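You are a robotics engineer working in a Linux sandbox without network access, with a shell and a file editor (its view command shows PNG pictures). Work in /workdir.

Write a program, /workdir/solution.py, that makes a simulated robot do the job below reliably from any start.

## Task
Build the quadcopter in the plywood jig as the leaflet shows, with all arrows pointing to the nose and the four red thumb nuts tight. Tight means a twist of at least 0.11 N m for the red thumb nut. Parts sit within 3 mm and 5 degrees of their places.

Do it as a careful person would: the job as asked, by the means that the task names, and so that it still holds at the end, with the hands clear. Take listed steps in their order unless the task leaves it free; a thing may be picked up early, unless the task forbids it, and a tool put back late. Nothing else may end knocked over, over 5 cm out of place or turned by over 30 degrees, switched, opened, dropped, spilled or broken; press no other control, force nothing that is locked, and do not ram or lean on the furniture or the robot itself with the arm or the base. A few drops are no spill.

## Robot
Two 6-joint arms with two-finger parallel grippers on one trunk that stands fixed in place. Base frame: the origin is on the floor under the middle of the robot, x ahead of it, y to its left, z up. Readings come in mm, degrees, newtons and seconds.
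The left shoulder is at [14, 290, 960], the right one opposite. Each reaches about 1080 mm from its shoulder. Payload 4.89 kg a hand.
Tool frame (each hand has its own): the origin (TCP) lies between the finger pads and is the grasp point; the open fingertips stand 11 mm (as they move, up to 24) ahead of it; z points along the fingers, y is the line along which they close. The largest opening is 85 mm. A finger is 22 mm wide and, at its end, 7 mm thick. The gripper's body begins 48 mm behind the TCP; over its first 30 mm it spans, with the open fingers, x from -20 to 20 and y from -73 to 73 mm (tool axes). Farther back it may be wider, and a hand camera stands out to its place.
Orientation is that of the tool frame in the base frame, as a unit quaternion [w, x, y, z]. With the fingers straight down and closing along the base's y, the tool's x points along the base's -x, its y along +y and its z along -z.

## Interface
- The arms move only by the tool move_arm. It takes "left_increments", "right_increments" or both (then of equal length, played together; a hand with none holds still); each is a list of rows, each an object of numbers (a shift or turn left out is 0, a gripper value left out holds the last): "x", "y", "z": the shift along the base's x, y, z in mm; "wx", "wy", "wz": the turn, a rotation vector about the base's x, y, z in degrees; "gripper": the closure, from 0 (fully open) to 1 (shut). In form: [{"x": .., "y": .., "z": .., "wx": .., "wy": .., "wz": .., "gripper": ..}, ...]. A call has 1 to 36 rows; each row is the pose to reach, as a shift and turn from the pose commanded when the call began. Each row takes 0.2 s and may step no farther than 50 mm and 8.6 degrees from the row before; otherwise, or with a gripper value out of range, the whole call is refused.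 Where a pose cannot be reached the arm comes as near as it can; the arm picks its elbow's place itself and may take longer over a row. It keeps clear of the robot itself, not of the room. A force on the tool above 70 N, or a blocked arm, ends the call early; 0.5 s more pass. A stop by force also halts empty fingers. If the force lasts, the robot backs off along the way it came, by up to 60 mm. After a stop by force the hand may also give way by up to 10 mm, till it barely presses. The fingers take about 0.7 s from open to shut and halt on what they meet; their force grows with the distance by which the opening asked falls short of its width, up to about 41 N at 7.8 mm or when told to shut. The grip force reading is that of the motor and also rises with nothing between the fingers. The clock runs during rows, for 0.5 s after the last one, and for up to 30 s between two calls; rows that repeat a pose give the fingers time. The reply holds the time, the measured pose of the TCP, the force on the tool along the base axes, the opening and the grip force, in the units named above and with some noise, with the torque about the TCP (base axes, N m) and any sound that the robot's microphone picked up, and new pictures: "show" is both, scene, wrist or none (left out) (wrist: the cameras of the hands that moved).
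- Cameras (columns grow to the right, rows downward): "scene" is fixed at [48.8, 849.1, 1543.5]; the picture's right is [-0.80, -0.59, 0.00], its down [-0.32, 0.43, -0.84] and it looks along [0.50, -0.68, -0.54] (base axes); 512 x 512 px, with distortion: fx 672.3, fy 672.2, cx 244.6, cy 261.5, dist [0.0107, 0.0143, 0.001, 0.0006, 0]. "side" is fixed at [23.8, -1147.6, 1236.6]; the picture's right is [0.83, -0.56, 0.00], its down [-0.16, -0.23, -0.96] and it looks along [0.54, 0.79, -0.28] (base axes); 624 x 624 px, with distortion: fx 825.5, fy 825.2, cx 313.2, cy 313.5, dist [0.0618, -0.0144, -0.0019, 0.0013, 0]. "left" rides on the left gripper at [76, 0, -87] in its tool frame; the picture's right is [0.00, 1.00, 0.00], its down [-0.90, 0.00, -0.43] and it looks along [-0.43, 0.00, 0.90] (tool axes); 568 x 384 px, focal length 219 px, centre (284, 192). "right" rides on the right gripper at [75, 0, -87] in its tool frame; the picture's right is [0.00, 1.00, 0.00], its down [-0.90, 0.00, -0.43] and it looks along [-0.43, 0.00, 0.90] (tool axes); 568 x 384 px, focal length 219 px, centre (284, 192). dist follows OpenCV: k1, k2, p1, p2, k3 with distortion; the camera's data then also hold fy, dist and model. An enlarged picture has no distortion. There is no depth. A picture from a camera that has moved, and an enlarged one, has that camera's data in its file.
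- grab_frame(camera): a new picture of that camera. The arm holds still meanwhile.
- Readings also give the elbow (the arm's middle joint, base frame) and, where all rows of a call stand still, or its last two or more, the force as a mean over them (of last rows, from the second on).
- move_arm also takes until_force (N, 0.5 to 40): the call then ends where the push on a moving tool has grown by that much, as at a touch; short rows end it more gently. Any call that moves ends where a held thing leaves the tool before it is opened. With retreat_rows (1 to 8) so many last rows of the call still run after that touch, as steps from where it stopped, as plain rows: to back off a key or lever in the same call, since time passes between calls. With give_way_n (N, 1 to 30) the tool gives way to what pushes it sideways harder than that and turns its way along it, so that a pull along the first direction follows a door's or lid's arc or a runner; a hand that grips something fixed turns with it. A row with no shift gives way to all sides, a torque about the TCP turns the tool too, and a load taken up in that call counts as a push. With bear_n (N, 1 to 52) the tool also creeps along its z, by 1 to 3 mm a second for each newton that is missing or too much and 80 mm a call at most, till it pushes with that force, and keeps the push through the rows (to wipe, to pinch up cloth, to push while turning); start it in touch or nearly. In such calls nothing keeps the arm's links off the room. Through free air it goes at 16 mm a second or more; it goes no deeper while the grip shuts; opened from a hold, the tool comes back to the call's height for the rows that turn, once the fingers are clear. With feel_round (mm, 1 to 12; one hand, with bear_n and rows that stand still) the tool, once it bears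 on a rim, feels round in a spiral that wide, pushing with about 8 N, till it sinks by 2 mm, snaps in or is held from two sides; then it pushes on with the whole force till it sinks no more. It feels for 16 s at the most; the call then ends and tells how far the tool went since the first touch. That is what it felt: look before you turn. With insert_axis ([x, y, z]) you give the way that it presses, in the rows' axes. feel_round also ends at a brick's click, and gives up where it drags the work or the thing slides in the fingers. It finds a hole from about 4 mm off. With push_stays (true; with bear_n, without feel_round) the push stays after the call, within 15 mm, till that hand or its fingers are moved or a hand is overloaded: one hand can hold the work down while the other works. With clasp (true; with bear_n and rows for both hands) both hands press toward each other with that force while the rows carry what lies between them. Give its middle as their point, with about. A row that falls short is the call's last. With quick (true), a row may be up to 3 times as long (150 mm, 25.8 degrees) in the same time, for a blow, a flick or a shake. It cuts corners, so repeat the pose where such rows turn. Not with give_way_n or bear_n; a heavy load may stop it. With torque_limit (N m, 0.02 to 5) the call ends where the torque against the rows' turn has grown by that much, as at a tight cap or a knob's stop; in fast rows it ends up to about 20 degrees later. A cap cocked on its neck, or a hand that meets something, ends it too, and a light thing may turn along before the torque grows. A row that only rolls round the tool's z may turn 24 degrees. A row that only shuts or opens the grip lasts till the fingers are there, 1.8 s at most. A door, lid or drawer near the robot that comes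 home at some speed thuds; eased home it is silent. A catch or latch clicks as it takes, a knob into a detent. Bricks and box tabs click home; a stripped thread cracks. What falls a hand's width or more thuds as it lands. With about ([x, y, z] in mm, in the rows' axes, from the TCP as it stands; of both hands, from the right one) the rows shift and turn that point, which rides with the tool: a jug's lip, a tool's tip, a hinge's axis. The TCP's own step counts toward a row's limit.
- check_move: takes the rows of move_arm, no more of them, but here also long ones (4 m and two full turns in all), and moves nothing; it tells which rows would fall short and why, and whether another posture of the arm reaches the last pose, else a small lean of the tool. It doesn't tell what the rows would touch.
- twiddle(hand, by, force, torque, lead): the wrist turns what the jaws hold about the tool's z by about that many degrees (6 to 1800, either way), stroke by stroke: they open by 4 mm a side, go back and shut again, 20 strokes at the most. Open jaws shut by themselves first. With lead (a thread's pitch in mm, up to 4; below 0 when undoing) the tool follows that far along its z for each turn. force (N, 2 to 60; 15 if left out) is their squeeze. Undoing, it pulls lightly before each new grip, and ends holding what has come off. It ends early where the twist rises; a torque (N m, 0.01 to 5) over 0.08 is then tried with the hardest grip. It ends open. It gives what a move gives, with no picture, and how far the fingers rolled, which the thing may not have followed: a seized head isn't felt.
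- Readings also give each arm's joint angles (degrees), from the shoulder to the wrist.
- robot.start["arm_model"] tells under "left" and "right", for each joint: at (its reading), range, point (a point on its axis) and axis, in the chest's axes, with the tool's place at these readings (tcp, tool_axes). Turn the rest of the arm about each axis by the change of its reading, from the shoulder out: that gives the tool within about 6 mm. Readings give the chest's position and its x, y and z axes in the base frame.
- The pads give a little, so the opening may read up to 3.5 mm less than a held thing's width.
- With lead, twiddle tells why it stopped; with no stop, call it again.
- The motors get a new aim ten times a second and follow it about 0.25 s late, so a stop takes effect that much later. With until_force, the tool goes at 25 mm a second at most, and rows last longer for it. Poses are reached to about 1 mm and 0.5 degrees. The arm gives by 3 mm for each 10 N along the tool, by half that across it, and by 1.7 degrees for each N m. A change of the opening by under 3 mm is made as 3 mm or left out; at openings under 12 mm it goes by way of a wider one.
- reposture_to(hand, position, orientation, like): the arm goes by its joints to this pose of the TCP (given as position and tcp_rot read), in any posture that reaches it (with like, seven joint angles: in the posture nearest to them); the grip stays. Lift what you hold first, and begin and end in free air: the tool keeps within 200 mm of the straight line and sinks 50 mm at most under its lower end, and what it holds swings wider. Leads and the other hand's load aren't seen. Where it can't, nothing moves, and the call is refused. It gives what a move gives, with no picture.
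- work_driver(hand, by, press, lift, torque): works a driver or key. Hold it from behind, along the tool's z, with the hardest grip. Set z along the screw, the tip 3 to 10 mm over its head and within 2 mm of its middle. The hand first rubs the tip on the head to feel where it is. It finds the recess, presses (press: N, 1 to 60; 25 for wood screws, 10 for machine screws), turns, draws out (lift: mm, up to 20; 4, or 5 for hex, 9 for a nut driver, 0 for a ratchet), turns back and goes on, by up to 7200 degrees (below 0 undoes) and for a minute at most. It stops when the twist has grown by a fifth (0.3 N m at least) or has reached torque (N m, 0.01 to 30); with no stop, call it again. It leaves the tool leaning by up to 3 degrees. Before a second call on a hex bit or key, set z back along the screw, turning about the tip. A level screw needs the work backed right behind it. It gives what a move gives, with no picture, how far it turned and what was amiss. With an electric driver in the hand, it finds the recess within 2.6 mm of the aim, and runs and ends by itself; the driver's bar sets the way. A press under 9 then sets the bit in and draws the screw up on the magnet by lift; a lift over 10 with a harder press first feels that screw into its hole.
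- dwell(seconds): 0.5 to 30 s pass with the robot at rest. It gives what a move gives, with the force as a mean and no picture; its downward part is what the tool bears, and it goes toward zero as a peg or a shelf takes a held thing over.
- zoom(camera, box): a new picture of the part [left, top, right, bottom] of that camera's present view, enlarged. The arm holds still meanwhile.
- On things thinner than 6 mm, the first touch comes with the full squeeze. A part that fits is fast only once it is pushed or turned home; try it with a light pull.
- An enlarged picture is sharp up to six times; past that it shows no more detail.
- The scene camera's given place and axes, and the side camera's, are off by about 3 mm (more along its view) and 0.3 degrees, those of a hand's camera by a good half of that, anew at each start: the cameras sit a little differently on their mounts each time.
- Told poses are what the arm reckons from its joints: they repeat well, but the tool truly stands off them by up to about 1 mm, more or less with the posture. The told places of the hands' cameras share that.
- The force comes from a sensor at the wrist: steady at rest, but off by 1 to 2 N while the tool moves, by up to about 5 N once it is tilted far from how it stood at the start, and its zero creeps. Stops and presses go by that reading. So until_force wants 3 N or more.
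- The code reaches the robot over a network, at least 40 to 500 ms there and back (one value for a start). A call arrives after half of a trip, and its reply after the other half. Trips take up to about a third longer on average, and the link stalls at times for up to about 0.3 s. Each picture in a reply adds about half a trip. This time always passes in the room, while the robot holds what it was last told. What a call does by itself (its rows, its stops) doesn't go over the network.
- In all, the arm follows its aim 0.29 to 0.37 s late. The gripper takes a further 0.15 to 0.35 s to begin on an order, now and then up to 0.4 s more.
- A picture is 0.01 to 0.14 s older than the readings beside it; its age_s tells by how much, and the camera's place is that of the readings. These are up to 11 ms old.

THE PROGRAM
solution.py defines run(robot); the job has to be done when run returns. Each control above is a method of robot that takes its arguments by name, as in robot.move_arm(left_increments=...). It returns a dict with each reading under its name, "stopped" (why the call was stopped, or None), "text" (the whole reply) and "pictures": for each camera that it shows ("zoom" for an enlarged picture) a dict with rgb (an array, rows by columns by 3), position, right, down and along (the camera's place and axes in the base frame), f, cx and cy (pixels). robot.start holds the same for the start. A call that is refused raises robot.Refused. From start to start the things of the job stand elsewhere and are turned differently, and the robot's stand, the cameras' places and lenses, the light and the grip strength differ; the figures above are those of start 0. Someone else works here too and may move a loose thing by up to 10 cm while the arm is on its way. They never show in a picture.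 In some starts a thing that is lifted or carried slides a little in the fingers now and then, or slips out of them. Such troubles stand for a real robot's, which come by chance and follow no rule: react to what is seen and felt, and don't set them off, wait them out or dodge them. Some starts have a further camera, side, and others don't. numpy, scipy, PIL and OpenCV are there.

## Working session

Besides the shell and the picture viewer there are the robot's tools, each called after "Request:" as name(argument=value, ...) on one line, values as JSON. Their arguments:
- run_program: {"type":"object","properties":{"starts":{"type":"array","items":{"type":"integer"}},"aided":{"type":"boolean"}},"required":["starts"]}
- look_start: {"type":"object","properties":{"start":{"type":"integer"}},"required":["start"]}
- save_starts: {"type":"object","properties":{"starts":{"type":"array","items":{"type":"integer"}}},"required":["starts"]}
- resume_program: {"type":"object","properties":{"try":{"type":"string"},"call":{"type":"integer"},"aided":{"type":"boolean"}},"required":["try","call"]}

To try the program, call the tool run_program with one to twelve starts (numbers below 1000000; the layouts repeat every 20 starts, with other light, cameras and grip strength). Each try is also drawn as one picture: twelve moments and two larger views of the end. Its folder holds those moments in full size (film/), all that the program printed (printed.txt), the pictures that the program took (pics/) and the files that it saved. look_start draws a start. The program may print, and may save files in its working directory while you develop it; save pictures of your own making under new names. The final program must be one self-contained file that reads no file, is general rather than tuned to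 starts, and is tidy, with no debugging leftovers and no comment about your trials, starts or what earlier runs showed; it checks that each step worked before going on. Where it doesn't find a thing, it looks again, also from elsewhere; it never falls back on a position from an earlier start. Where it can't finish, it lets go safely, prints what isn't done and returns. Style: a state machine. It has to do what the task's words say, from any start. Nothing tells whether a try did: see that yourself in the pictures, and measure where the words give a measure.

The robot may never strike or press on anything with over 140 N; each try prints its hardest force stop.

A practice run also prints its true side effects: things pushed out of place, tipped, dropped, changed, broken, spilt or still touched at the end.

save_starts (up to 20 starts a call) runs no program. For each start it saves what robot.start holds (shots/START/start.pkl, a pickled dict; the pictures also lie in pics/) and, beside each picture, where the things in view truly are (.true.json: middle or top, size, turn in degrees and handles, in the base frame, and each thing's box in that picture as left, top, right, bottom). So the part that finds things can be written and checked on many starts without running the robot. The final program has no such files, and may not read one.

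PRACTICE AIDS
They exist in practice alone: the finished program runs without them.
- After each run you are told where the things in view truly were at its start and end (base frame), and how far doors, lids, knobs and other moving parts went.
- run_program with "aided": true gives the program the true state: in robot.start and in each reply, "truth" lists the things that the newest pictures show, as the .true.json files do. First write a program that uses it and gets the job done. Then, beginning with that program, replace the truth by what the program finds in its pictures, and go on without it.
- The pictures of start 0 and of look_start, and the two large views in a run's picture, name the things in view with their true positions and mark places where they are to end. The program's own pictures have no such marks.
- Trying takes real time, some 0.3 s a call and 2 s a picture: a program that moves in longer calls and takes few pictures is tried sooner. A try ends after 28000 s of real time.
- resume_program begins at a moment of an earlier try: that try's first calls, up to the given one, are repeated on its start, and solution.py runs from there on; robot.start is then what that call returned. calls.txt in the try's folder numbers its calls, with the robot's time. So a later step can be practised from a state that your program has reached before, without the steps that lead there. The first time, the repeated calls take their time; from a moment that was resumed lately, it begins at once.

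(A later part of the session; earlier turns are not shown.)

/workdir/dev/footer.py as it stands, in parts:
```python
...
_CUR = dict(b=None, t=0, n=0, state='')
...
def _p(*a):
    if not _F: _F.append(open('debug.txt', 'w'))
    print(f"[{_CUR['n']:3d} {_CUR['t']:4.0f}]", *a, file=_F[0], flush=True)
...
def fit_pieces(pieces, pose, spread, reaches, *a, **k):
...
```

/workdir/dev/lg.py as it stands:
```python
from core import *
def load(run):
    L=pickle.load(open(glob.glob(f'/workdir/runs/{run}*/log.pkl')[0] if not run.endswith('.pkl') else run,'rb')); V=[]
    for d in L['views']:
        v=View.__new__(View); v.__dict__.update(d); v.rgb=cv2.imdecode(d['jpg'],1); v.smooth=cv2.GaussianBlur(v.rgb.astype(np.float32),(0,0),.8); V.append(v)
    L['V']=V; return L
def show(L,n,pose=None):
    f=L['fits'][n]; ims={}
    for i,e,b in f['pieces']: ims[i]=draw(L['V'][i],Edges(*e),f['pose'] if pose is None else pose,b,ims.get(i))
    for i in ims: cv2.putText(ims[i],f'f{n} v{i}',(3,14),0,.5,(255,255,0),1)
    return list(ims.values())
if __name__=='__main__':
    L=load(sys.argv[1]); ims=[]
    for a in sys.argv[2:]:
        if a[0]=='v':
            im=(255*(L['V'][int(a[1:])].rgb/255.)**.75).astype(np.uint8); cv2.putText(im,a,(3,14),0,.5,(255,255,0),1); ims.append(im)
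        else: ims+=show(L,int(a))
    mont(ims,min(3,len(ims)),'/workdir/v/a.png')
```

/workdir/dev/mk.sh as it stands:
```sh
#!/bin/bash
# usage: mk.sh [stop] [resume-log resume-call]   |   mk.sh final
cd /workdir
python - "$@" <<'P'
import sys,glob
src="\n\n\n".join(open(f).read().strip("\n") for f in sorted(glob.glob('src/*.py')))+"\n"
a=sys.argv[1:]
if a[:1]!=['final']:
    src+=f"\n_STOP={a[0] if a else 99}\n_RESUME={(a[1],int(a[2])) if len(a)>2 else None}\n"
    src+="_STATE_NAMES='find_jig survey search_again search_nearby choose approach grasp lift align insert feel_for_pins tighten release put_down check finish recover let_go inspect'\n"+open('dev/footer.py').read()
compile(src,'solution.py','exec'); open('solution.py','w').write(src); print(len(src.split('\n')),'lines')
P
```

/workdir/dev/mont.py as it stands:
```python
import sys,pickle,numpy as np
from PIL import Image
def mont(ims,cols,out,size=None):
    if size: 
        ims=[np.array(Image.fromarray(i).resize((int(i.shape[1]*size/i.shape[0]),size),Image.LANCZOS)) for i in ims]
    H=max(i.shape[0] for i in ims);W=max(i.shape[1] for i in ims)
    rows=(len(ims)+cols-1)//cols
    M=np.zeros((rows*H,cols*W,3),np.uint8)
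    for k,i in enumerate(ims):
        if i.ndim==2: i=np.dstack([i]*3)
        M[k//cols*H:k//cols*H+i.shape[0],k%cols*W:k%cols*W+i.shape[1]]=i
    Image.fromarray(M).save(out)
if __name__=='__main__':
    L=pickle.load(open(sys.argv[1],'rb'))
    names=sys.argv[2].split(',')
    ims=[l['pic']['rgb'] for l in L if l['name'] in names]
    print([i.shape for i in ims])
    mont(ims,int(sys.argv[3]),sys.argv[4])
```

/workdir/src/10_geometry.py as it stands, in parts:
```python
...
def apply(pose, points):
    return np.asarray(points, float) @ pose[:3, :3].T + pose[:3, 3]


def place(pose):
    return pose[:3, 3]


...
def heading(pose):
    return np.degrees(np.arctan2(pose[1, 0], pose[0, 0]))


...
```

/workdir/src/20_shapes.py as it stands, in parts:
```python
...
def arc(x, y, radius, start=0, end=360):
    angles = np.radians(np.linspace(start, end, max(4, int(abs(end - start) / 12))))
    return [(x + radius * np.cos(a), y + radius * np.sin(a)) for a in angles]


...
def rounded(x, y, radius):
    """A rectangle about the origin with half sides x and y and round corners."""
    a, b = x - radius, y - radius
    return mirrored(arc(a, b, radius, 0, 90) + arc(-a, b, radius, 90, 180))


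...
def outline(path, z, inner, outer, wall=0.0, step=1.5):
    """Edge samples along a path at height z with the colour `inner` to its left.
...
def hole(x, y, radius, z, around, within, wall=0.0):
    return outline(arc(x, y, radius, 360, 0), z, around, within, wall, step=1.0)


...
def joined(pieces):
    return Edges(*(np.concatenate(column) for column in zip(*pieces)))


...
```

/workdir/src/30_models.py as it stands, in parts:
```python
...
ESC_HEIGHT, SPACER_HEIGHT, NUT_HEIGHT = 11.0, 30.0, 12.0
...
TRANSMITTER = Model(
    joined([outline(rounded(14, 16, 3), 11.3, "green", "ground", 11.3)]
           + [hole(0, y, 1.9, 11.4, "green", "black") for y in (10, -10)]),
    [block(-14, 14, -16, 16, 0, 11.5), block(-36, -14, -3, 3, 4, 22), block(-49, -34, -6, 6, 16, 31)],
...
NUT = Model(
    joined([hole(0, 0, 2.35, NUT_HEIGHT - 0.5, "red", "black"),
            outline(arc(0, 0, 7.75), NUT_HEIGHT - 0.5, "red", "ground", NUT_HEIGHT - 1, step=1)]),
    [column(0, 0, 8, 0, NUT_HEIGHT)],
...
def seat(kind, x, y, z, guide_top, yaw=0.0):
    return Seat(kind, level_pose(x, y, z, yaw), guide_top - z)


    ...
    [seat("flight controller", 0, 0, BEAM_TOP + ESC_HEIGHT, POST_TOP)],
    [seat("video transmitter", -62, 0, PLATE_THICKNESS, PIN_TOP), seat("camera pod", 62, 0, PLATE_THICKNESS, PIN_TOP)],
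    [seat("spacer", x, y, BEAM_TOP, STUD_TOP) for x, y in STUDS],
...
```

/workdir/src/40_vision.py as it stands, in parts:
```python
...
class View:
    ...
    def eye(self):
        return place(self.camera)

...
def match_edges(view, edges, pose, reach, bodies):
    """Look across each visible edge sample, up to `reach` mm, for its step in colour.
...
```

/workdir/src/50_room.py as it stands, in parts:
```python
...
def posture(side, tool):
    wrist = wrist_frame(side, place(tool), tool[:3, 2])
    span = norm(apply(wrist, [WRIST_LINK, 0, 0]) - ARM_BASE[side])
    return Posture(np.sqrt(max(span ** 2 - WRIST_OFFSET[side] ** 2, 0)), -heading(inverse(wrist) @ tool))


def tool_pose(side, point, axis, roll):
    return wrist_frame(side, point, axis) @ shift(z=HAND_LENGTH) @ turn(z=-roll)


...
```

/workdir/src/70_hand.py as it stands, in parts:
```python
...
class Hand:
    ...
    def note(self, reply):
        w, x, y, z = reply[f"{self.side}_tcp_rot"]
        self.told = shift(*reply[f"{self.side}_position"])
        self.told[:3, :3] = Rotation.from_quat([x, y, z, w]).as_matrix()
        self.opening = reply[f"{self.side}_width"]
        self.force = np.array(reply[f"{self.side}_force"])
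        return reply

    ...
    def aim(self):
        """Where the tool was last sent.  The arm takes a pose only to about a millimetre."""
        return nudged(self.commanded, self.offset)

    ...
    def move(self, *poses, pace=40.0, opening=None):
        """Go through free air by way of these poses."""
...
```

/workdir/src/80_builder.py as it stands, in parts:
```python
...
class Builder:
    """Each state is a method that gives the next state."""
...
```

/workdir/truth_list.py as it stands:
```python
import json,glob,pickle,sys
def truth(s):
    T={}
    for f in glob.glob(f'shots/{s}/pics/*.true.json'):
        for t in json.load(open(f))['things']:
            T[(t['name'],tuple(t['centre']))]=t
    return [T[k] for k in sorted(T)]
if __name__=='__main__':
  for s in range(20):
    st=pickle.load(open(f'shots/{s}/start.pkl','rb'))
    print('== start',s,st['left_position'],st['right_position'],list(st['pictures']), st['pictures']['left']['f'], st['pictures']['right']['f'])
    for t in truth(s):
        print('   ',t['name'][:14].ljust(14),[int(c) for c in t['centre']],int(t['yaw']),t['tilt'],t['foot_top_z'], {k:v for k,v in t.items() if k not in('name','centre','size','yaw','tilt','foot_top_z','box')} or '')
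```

View /workdir/v/a.png

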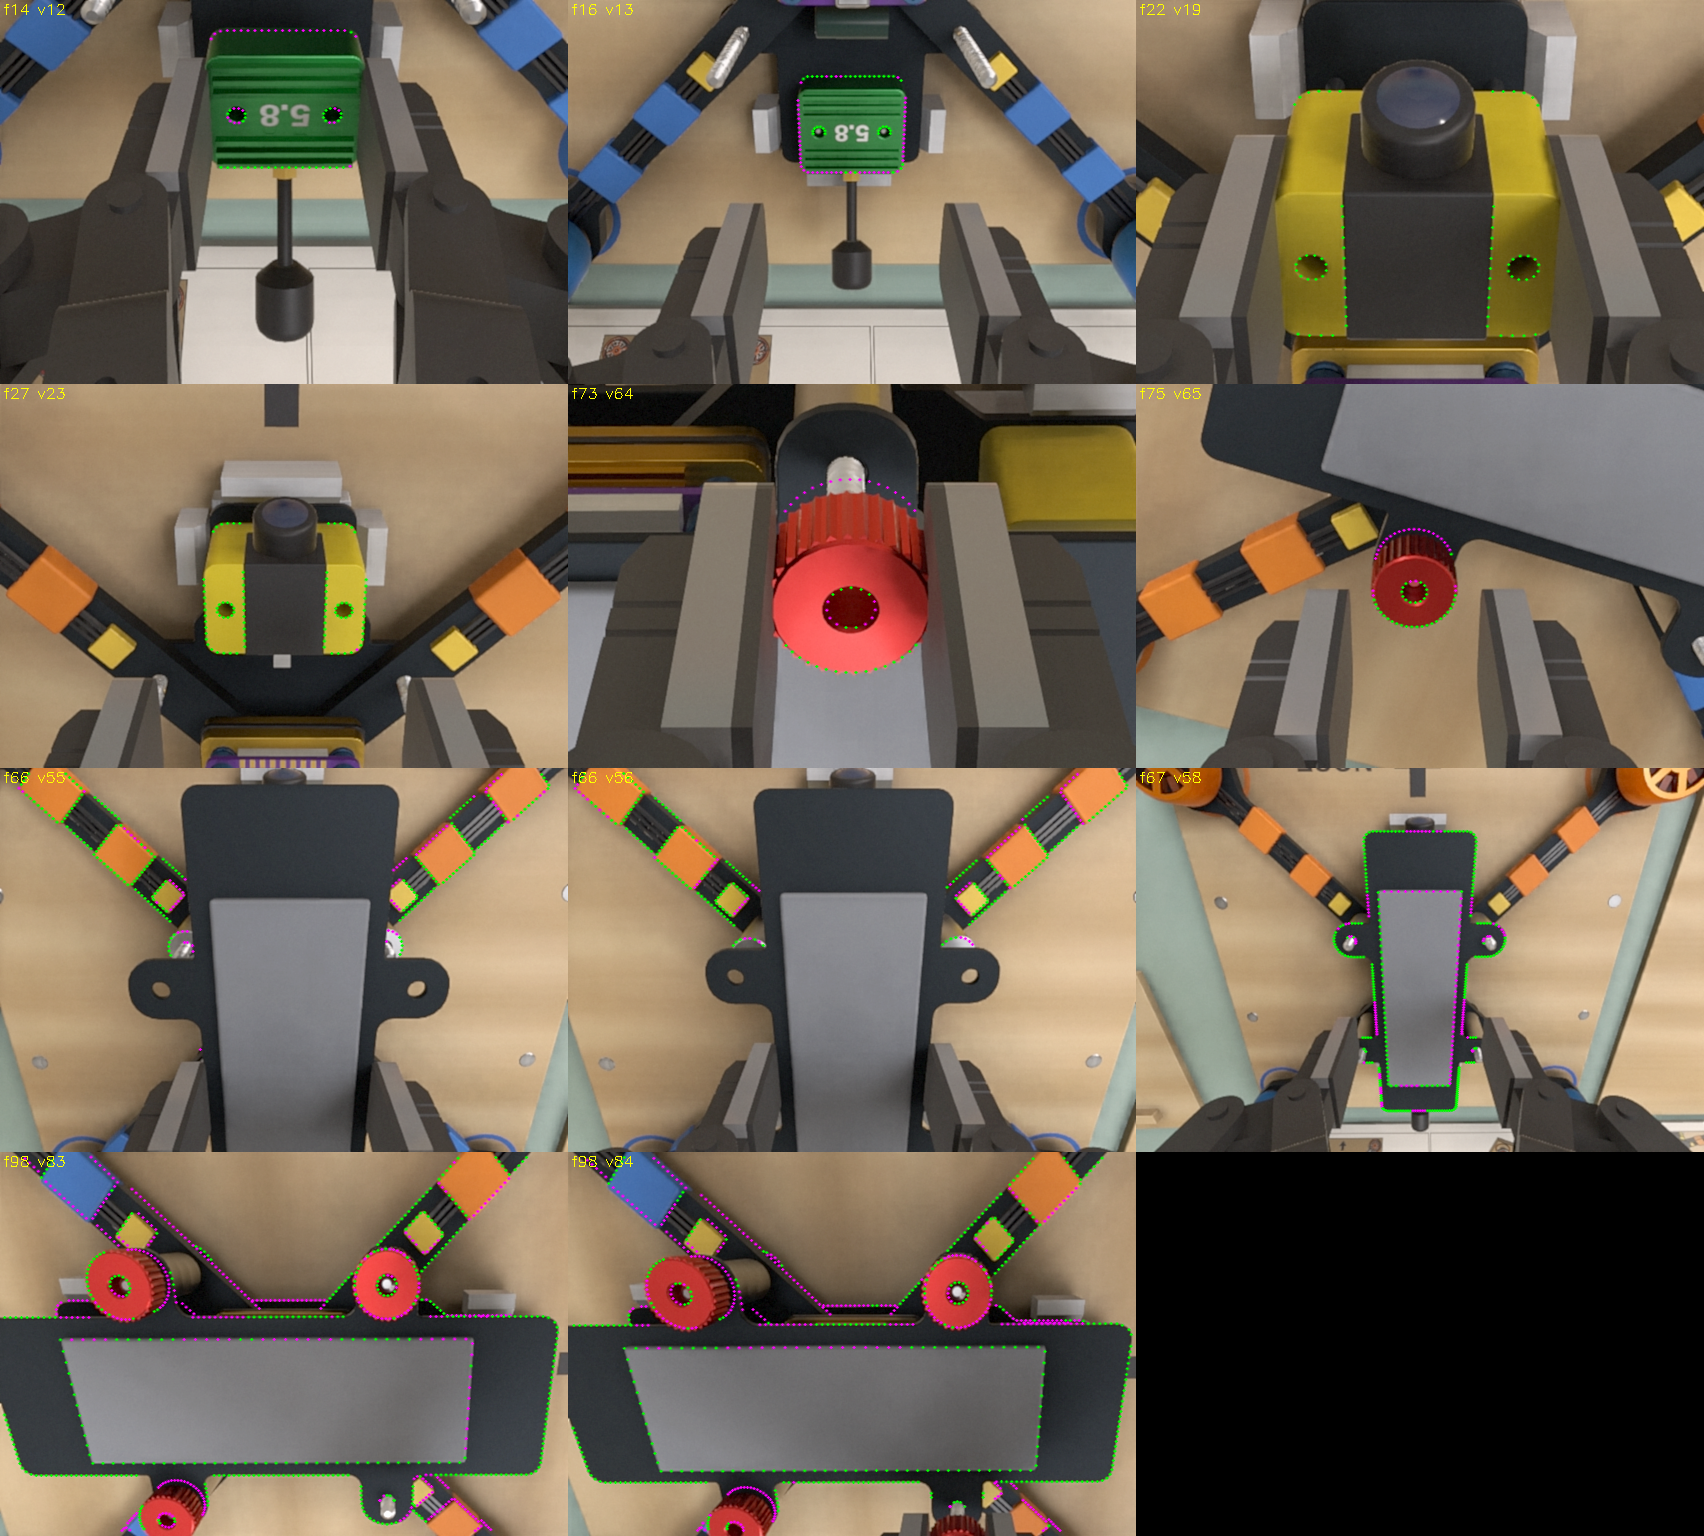

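```bash
cd /workdir && sed -n 306,314p runs/016_start0/calls.txt && cat > solution.py <<'E'
import numpy as np
from scipy.spatial.transform import Rotation
def run(robot):
    def rep(r,tag):
        w,x,y,z=r['right_tcp_rot']; R=Rotation.from_quat([x,y,z,w]).as_matrix()
        extra=[l for l in r['text'].split('\n') if not l.startswith(('t:','left','right','chest'))]
        print(tag, round(float(np.degrees(np.arctan2(R[1,0],R[0,0]))),1), r['right_position'], r['right_force'], r['right_ft_torque'], r['right_width'], r['right_finger_force'], extra)
    r=robot.move_arm(right_increments=[{}]*3); rep(r,'open')
    print(r['right_joint angles'])
    r=robot.move_arm(right_increments=[{'gripper':1}]*4); rep(r,'shut')
    for k in range(14):
        r=robot.move_arm(right_increments=[{'wz':-1}]*3); rep(r,f'tight{k}')
    for k in range(14):
        r=robot.move_arm(right_increments=[{'wz':-5}]*3); rep(r,f'more{k}')
    for k in range(10):
        r=robot.move_arm(right_increments=[{'wz':5}]*3); rep(r,f'undo{k}')
E
```

```text
306 557.1 s zoom
307 557.3 s zoom
308 561.2 s move_arm
309 626.7 s twiddle
310 689.4 s twiddle
311 714.8 s twiddle
312 716.6 s move_arm
313 718.0 s move_arm
314 718.1 s zoom
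```

Request:
resume_program(try="016_start0", call=311, aided=true)

```text
start 0: the program ran to its end; ended at 805 s after 40 calls; force stops 0; side effects: quad nut is still touched; picture: runs/017_start0/film.png
truly, at the start (base frame, mm): stud plate middle [845.0, -192.0, 774.0], turned -151.0 degrees; orange motor arm middle [700.0, 227.0, 771.0], turned -88.0 degrees; orange motor arm middle [667.0, 59.0, 767.0], turned 172.0 degrees; blue motor arm middle [633.0, 241.0, 761.0], turned -104.0 degrees; blue motor arm middle [894.0, 227.0, 771.0], turned -92.0 degrees; battery deck middle [875.0, -373.0, 756.0], turned -88.0 degrees; speed controller middle [691.0, -236.0, 745.0], turned -89.0 degrees; flight controller middle [721.0, -306.0, 744.0], turned 162.0 degrees; camera pod middle [624.0, -204.0, 752.0], turned -12.0 degrees; video transmitter middle [644.0, -318.0, 756.0], turned -90.0 degrees; frame spacer middle [718.0, -410.0, 755.0], turned 69.0 degrees; frame spacer middle [645.0, -369.0, 755.0], turned -53.0 degrees; frame spacer middle [759.0, -406.0, 755.0], turned -166.0 degrees; frame spacer middle [603.0, -368.0, 755.0], turned -63.0 degrees; red thumb nut middle [611.0, -57.0, 746.0], turned -90.0 degrees; red thumb nut middle [623.0, -261.0, 746.0], turned -68.0 degrees
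truly, at the end (base frame, mm): stud plate middle [786.0, -27.0, 790.0], turned -87.0 degrees; orange motor arm middle [716.0, 35.0, 788.0], turned 138.0 degrees; orange motor arm middle [723.0, -91.0, 780.0], turned -134.0 degrees; blue motor arm middle [851.0, -87.0, 779.0], turned -44.0 degrees; blue motor arm middle [848.0, 42.0, 783.0], turned 48.0 degrees; battery deck middle [875.0, -366.0, 756.0], turned -88.0 degrees; speed controller middle [791.0, -26.0, 785.0], turned -87.0 degrees; flight controller middle [786.0, -27.0, 795.0], turned -87.0 degrees; camera pod middle [717.0, -29.0, 784.0], turned -88.0 degrees; video transmitter middle [864.0, -21.0, 781.0], turned -87.0 degrees; frame spacer middle [752.0, 3.0, 797.0], turned 43.0 degrees; frame spacer middle [755.0, -60.0, 788.0], turned 8.0 degrees; frame spacer middle [819.0, -57.0, 788.0], turned 164.0 degrees; frame spacer middle [817.0, 7.0, 794.0], turned -1.0 degrees; red thumb nut middle [611.0, -57.0, 746.0], turned -90.0 degrees; red thumb nut middle [757.0, -63.0, 809.0], turned 27.0 degrees
2.3, -52.3, 822.8] [0.0, 0.4, -0.1] [-0.06, -0.02, 0.0] 15.6 40.7 []
tight9 40.4 [752.3, -52.3, 822.8] [-0.3, 0.3, -0.3] [-0.06, -0.07, 0.03] 15.6 41.1 []
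tight10 39.4 [752.3, -52.3, 822.8] [-0.3, 0.6, -0.3] [-0.08, -0.05, 0.01] 15.6 40.8 []
tight11 38.4 [752.3, -52.3, 822.8] [-0.4, -0.1, -0.1] [-0.02, -0.07, 0.02] 15.6 41.3 []
tight12 37.3 [752.3, -52.3, 822.8] [-0.1, 0.2, 0.0] [-0.03, -0.04, 0.01] 15.6 40.8 []
tight13 36.4 [752.3, -52.3, 822.8] [-0.2, 0.3, -0.1] [-0.06, -0.05, 0.02] 15.6 40.8 []
more0 31.3 [752.3, -52.2, 822.8] [-0.1, 0.3, -0.5] [-0.06, -0.04, 0.02] 15.6 41.3 []
more1 26.5 [752.3, -52.2, 822.8] [0.0, 0.2, 0.0] [-0.06, -0.03, 0.01] 15.6 41.1 []
more2 22.7 [752.7, -53.0, 822.9] [-1.8, 2.8, -0.1] [-0.02, -0.03, 0.03] 15.6 40.7 []
more3 22.7 [752.9, -53.7, 822.9] [-2.0, 5.5, -0.2] [0.12, -0.05, 0.01] 15.6 40.5 []
more4 22.7 [752.9, -53.8, 822.8] [-2.0, 6.3, -0.3] [0.16, -0.03, 0.01] 15.6 41.1 []
more5 22.2 [753.4, -54.7, 822.7] [-2.6, 8.2, -0.3] [0.21, 0.0, 0.03] 15.6 40.8 []
more6 22.2 [753.5, -54.8, 822.7] [-2.9, 8.5, -0.1] [0.25, -0.01, 0.01] 15.6 40.7 []
more7 22.2 [753.6, -55.2, 822.7] [-1.7, 11.6, -0.1] [0.29, -0.01, 0.0] 15.6 40.4 []
more8 21.8 [753.7, -55.7, 823.1] [-2.5, 12.6, -0.1] [0.34, 0.08, 0.02] 15.6 41.4 []
more9 21.8 [753.8, -55.9, 823.2] [-3.6, 13.2, -0.1] [0.38, 0.07, 0.01] 15.6 40.8 []
more10 21.8 [753.9, -56.1, 823.3] [-4.7, 15.1, 0.0] [0.39, 0.14, 0.0] 15.6 40.8 []
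more11 21.6 [754.4, -56.8, 823.8] [-2.2, 16.9, -0.2] [0.49, 0.05, 0.0] 15.6 41.2 []
more12 21.6 [754.5, -57.0, 823.9] [-4.2, 18.1, 0.7] [0.51, 0.07, 0.0] 15.6 40.2 []
more13 21.4 [754.6, -57.3, 824.0] [-4.1, 17.9, 0.9] [0.45, 0.08, 0.04] 15.6 41.0 []
undo0 26.6 [755.3, -59.5, 825.0] [-2.9, 13.2, 3.0] [0.54, 0.2, 0.03] 15.6 41.1 []
undo1 31.2 [755.7, -60.3, 825.6] [-1.0, 12.4, 2.6] [0.56, 0.13, 0.01] 15.6 40.9 []
undo2 36.2 [755.8, -60.5, 825.7] [0.1, 11.8, 4.0] [0.47, 0.17, 0.0] 15.6 40.6 []
undo3 41.2 [756.0, -60.8, 825.8] [-1.6, 10.3, 3.1] [0.42, 0.13, -0.01] 15.6 40.6 []
undo4 46.2 [756.0, -61.0, 825.9] [-1.5, 9.0, 4.8] [0.44, 0.11, -0.01] 16.0 41.2 []
undo5 51.2 [756.2, -61.2, 826.0] [-2.7, 10.3, 4.7] [0.38, 0.12, 0.01] 16.0 41.1 []
undo6 56.2 [756.1, -61.2, 826.0] [-1.7, 9.8, 4.8] [0.26, 0.06, 0.01] 16.0 41.1 []
undo7 61.3 [756.2, -61.3, 826.0] [-0.8, 9.0, 4.1] [0.33, 0.27, 0.03] 16.0 40.8 []
undo8 66.2 [756.7, -63.4, 825.9] [-0.3, 3.8, 4.9] [0.07, 0.16, 0.04] 15.6 40.6 []
undo9 71.0 [756.9, -63.7, 826.0] [-0.7, 3.0, 5.0] [0.08, 0.05, 0.03] 15.6 41.4 []
```

```bash
cd /workdir && head -14 runs/017_start0/printed.txt
```

```text
open 50.4 [752.4, -52.4, 822.9] [-0.5, 0.2, -0.3] [-0.04, -0.09, 0.0] 24.6 0.1 []
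[18.1, 48.7, 0.0, 68.0, 117.3, 89.8, 147.7]
shut 50.4 [752.4, -52.4, 822.9] [-0.8, 0.5, -0.2] [-0.06, -0.08, 0.01] 15.6 40.6 []
tight0 49.4 [752.4, -52.4, 822.9] [-0.4, 0.4, -0.2] [-0.07, -0.08, 0.02] 15.6 41.0 []
tight1 48.4 [752.4, -52.4, 822.9] [-0.2, 0.3, -0.1] [-0.07, -0.04, 0.0] 15.6 40.4 []
tight2 47.5 [752.4, -52.3, 822.9] [-0.4, 0.1, -0.1] [-0.05, -0.09, 0.02] 15.6 41.2 []
tight3 46.5 [752.4, -52.3, 822.9] [-0.4, 0.4, -0.2] [-0.09, -0.09, 0.01] 15.6 41.1 []
tight4 45.5 [752.3, -52.3, 822.9] [0.1, 0.1, 0.0] [-0.04, -0.02, 0.02] 15.6 40.6 []
tight5 44.5 [752.3, -52.3, 822.8] [0.1, 0.2, 0.1] [-0.03, -0.01, 0.01] 15.6 40.8 []
tight6 43.4 [752.3, -52.3, 822.8] [-0.3, -0.2, -0.2] [0.01, -0.07, 0.01] 15.6 40.8 []
tight7 42.5 [752.3, -52.3, 822.8] [-0.1, 0.1, 0.0] [-0.04, -0.02, 0.02] 15.6 41.0 []
tight8 41.4 [752.3, -52.3, 822.8] [0.0, 0.4, -0.1] [-0.06, -0.02, 0.0] 15.6 40.7 []
tight9 40.4 [752.3, -52.3, 822.8] [-0.3, 0.3, -0.3] [-0.06, -0.07, 0.03] 15.6 41.1 []
tight10 39.4 [752.3, -52.3, 822.8] [-0.3, 0.6, -0.3] [-0.08, -0.05, 0.01] 15.6 40.8 []
```

View /workdir/runs/017_start0/film.png

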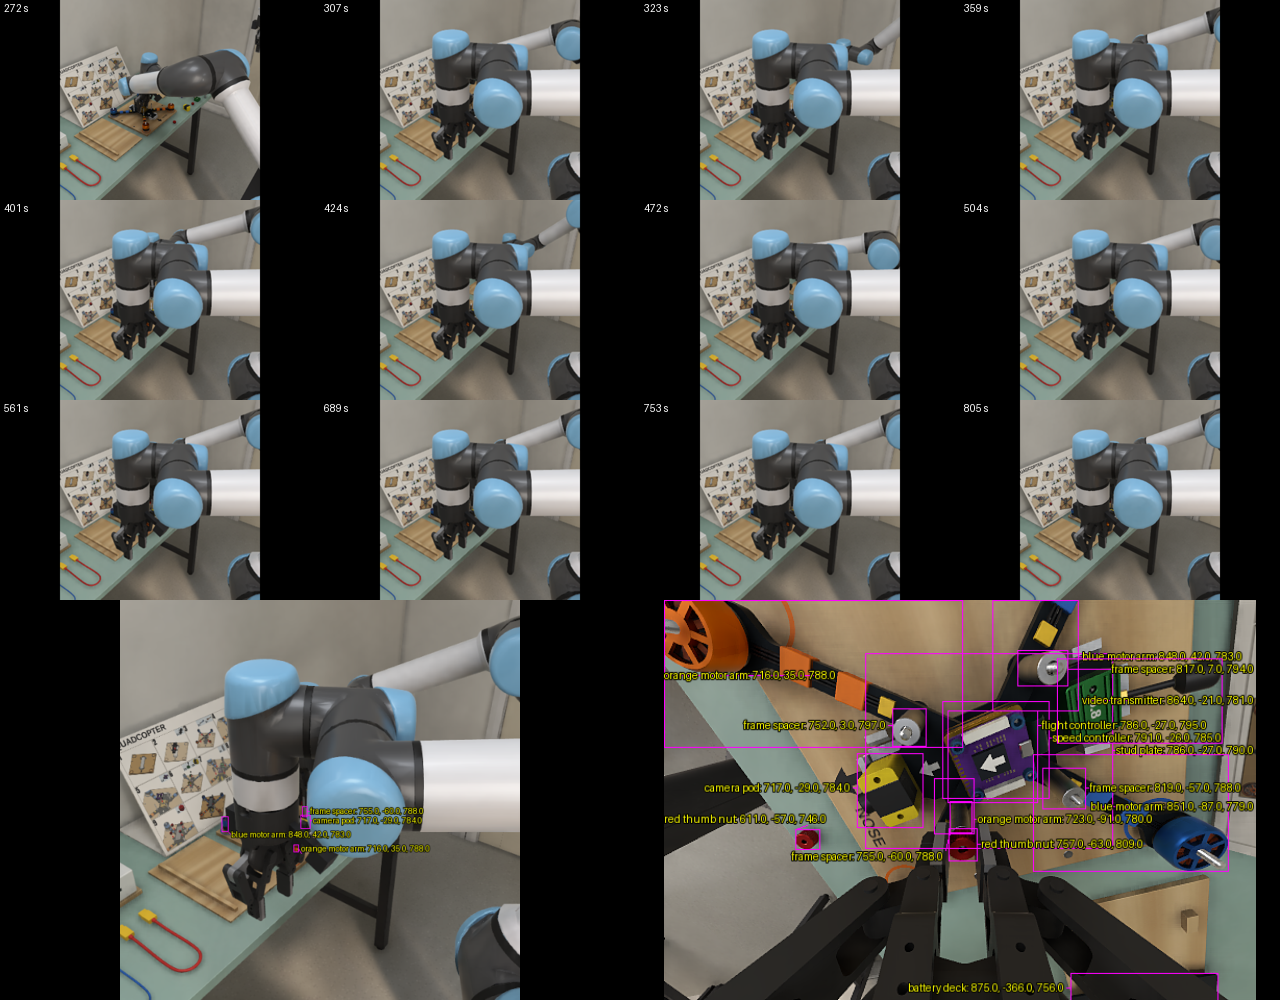

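```bash
cd /workdir && cat dev/core.py && cat > dev/tune.py <<'E'
from lg import *
from scipy.optimize import minimize
def cost_of(edges,pose,views,spread,kw,bodies=()):
    f=fit_pieces([(v,edges,bodies) for v in views],pose,spread,(1,0.6,0.4),**kw)
    m=[match_edges(v,edges,f.pose,0.6,bodies) for v in views]
    local,eyes,normals,w=(np.concatenate(c) for c in zip(*m))
    e=((apply(f.pose,local)-eyes)*normals).sum(1)
    return np.mean(1-np.minimum(w*2,1)/(1+(e/0.25)**2)) if len(e) else 1,f
def cases(runs,kind,whos):
    out=[]
    for r in runs:
        L=load(r)
        for n,f in enumerate(L['fits']):
            if f['kind']==kind and f['who'] in whos and not (f['who']=='approach' and len(f['pieces'])==1):
                out.append((r,n,f['pose'],[L['V'][i] for i,_,_ in f['pieces']],f['spread'],f['kw'],f['pieces'][0][2]))
    return out
def tune(make,x0,C,step=.4,it=150):
    def c(x): return np.mean([cost_of(make(*x),*k[2:])[0] for k in C])
    x0=np.array(x0,float); print('start',c(x0))
    r=minimize(c,x0,method='Nelder-Mead',options=dict(initial_simplex=np.r_[[x0],x0+step*np.eye(len(x0))],maxfev=it))
    print('end',r.fun,r.x.round(2)); print([round(cost_of(make(*r.x),*k[2:])[1].support,2) for k in C]); return r.x
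E
cat > dev/t33.py <<'E'
from tune import *
C=cases(['016'],'thumb nut',('approach','measure_held','check')); print(len(C))
def nut(r0,z0,r1,w): return joined([hole(0,0,r0,z0,"red","black"),outline(arc(0,0,r1),11.5,"red","ground",w,step=1)])
tune(nut,[2.5,11.8,7.75,8.3],C)
C=cases(['016'],'video transmitter',('approach','measure_held','check')); print(len(C))
def vtx(a,b,z,w,hx,hz,hr): return joined([outline(rounded(a,b,3),z,"green","ground",w)]+[hole(hx,y,hr,hz,"green","black") for y in (10,-10)])
tune(vtx,[14,16,11.3,10,0,11.4,1.9],C,it=400)
E
cd dev && python t33.py; python lg.py 016 v7 v8 v9 v59 v60 v61
```

```text
import glob,pickle,sys,time
sys.path.insert(0,'/workdir/dev'); sys.path.insert(0,'/workdir')
for _f in sorted(glob.glob('/workdir/src/*.py')): exec(compile(open(_f).read(),_f,'exec'))
np.set_printoptions(precision=2, suppress=True, linewidth=170)
from mont import mont
from truth_list import truth
def log(s):
    return pickle.load(open(glob.glob(f'/workdir/runs/00[89]_start{s}/log.pkl')[0],'rb'))
def mount_from(c): 
    m=turn(*c[3:])@CAMERA; m[:3,3]=place(CAMERA)+c[:3]; return m
def draw(view,edges,pose,bodies=(),im=None,reach=0.4,k=1):
    im=cv2.resize((255*(view.rgb/255.)**0.75).astype(np.uint8),None,fx=k,fy=k,interpolation=cv2.INTER_CUBIC) if im is None else im
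    l,_,n,w=match_edges(view,edges,pose,reach,bodies)
    if len(l):
        P=apply(pose,l); e=abs(((P-view.eye)*n).sum(1))
        for p,ok in zip((view.project(P)+.5)*k-.5,(w>.2)&(e<.25)):
            cv2.circle(im,(int(p[0]*16),int(p[1]*16)),14,(0,255,0) if ok else (255,0,255),-1,cv2.LINE_AA,4)
    return im
JIGS={0:(785,-20,180),1:(785,130,180),2:(785,130,180),3:(785,130,180),4:(785,-20,180),5:(785,30,180),6:(715,176,135),7:(835,130,180),8:(785,-20,180),9:(785,80,180),10:(785,80,180),11:(785,130,180),12:(835,-20,180),13:(785,80,180),14:(785,80,180),15:(712,179,135),16:(785,30,180),17:(785,30,180),18:(785,80,180),19:(835,80,180)}
MT=pickle.load(open('/workdir/dev/mounts.pkl','rb'))
NAME={'stud plate':'stud plate','orange motor arm':'orange arm','blue motor arm':'blue arm','speed controller':'speed controller','flight controller':'flight controller','video transmitter':'video transmitter','camera pod':'camera pod','frame spacer':'spacer','battery deck':'battery deck','red thumb nut':'thumb nut'}
CENTRE={'stud plate':(0,0,24.5),'orange arm':(90.8,0,14.6),'blue arm':(90.8,0,14.6),'speed controller':(-5.3,0,5.3),'flight controller':(0,0,4.5),'video transmitter':(-17.5,0,15.6),'camera pod':(5.5,0,12.3),'spacer':(0,0,15),'battery deck':(0,0,2.5),'thumb nut':(0,0,6)}
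def true_pose(t):
    k=NAME[t['name']]
    return k,level_pose(*t['centre'],t['yaw']-(0 if 'arm' in k else 90))@shift(*(-np.array(CENTRE[k])))
def survey(s): return [View(l['pic'],MT[s,l['hand']],85) for l in log(s) if l['name']=='survey']
16
start 0.26992857906012313
end 0.2187698396846372 [ 2.7  11.93  7.81  8.15]
[0.92, 0.94, 0.98, 0.68, 0.92, 1.0, 1.0, 0.7, 0.89, 0.98, 1.0, 0.48, 0.9, 0.94, 1.0, 0.52]
4
start 0.5026357715378423
end 0.32809587098349235 [14.5  15.87 11.4  10.19 -0.08 11.53  1.88]
[0.79, 1.0, 0.72, 0.56]
```

View /workdir/v/a.png

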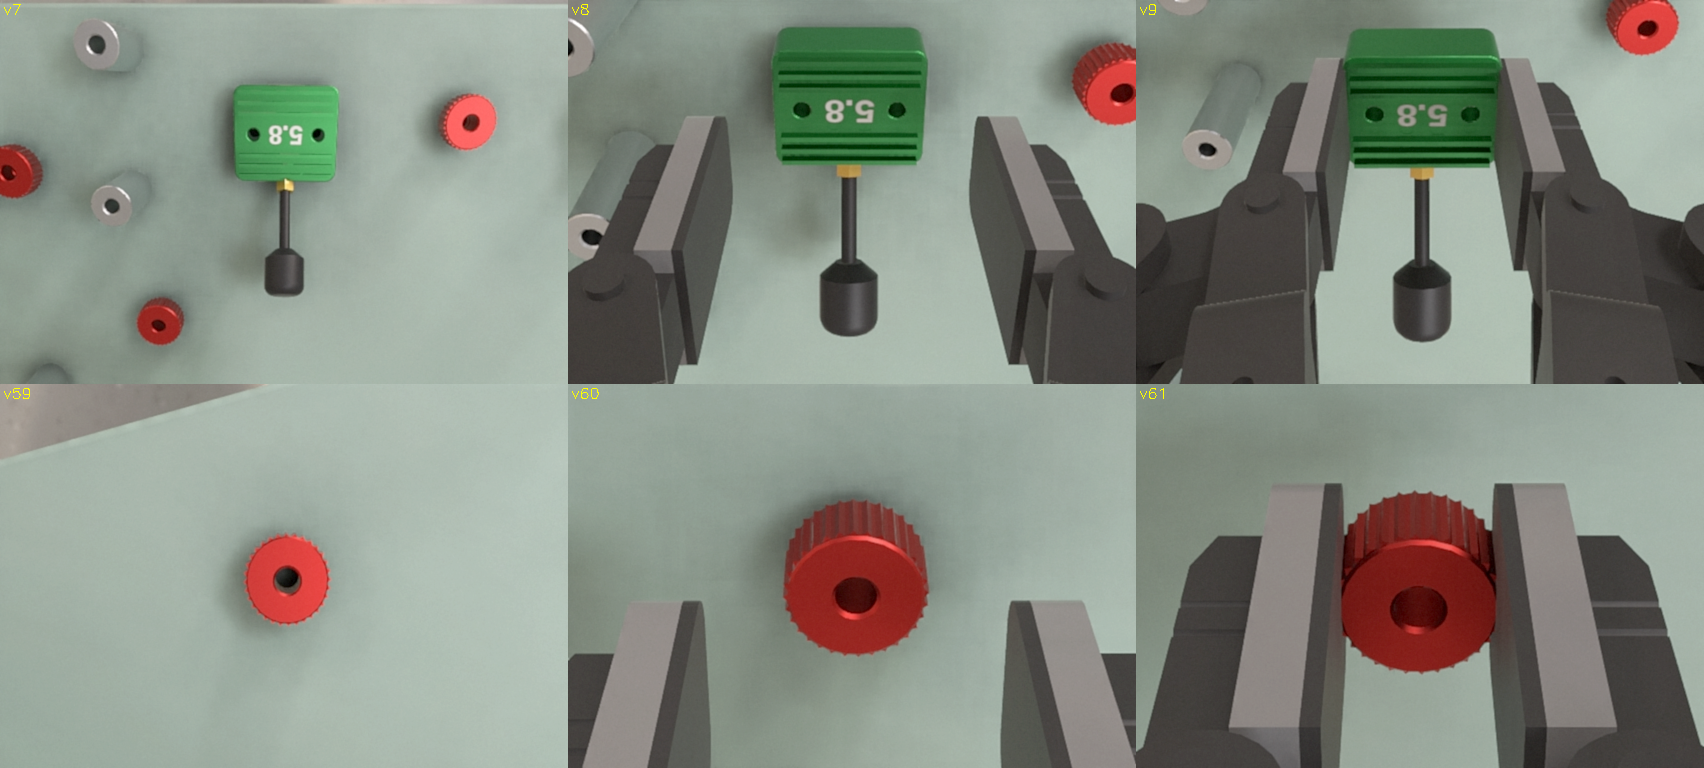

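```bash
cd /workdir && python - <<'E'
p='src/30_models.py'; s=open(p).read()
s=s.replace('''joined([hole(0, 0, 2.35, NUT_HEIGHT - 0.5, "red", "black"),
            outline(arc(0, 0, 7.75), NUT_HEIGHT - 0.5, "red", "ground", NUT_HEIGHT - 1, step=1)]),''','''joined([hole(0, 0, 2.6, NUT_HEIGHT - 0.1, "red", "black"),
            outline(arc(0, 0, 7.8), NUT_HEIGHT - 0.5, "red", "ground", 8.2, step=1)]),''')
s=s.replace('''outline(rounded(14, 16, 3), 11.3, "green", "ground", 11.3)]
           + [hole(0, y, 1.9, 11.4,''','''outline(rounded(14.5, 15.9, 3), 11.4, "green", "ground", 10.2)]
           + [hole(0, y, 1.9, 11.5,''')
s=s.replace('seat("video transmitter", -62, 0','seat("video transmitter", -61.6, 0').replace('seat("camera pod", 62, 0','seat("camera pod", 62.6, 0')
open(p,'w').write(s)
E
cat >> dev/footer.py <<'E'

#TEMP
_tighten = Builder.tighten
def _t2(self):
    if _CUR.get('exp') or abs(self.bench.jig[1, 3] + 20) > 10: return self.release
    _CUR['exp'] = 1
    _tighten(self); h = self.hand; R = self.robot; K = h.side + '_increments'
    def rep(r, tag): h.note(r); _p('EXP', tag, round(heading(h.told), 1), r[h.side + '_position'], r[h.side + '_force'], r[h.side + '_ft_torque'], r[h.side + '_width'], r[h.side + '_joint angles'][-1])
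    roll = posture(h.side, h.pose).roll
    h.move(tool_pose(h.side, place(h.aim), h.aim[:3, 2], -120))
    for k in range(3): rep(R.move_arm(**{K: [{}] * 6}), 'open')
    rep(R.move_arm(**{K: [{'gripper': 1}] * 6}), 'shut')
    for k in range(14): rep(R.move_arm(**{K: [{'wz': -1.5}] * 6}), 'tight')
    for k in range(16): rep(R.move_arm(**{K: [{'wz': -6}] * 6}), 'more')
    for k in range(10): rep(R.move_arm(**{K: [{'wz': 6}] * 6}), 'undo')
    h.commanded = h.told
    return self.release
Builder.tighten = _t2
E
dev/mk.sh; rm -rf runs/017*/pics; df -h /workdir | tail -1
```

```text
1590 lines
/dev/vda        252G  2.5G   79G   4% /
```

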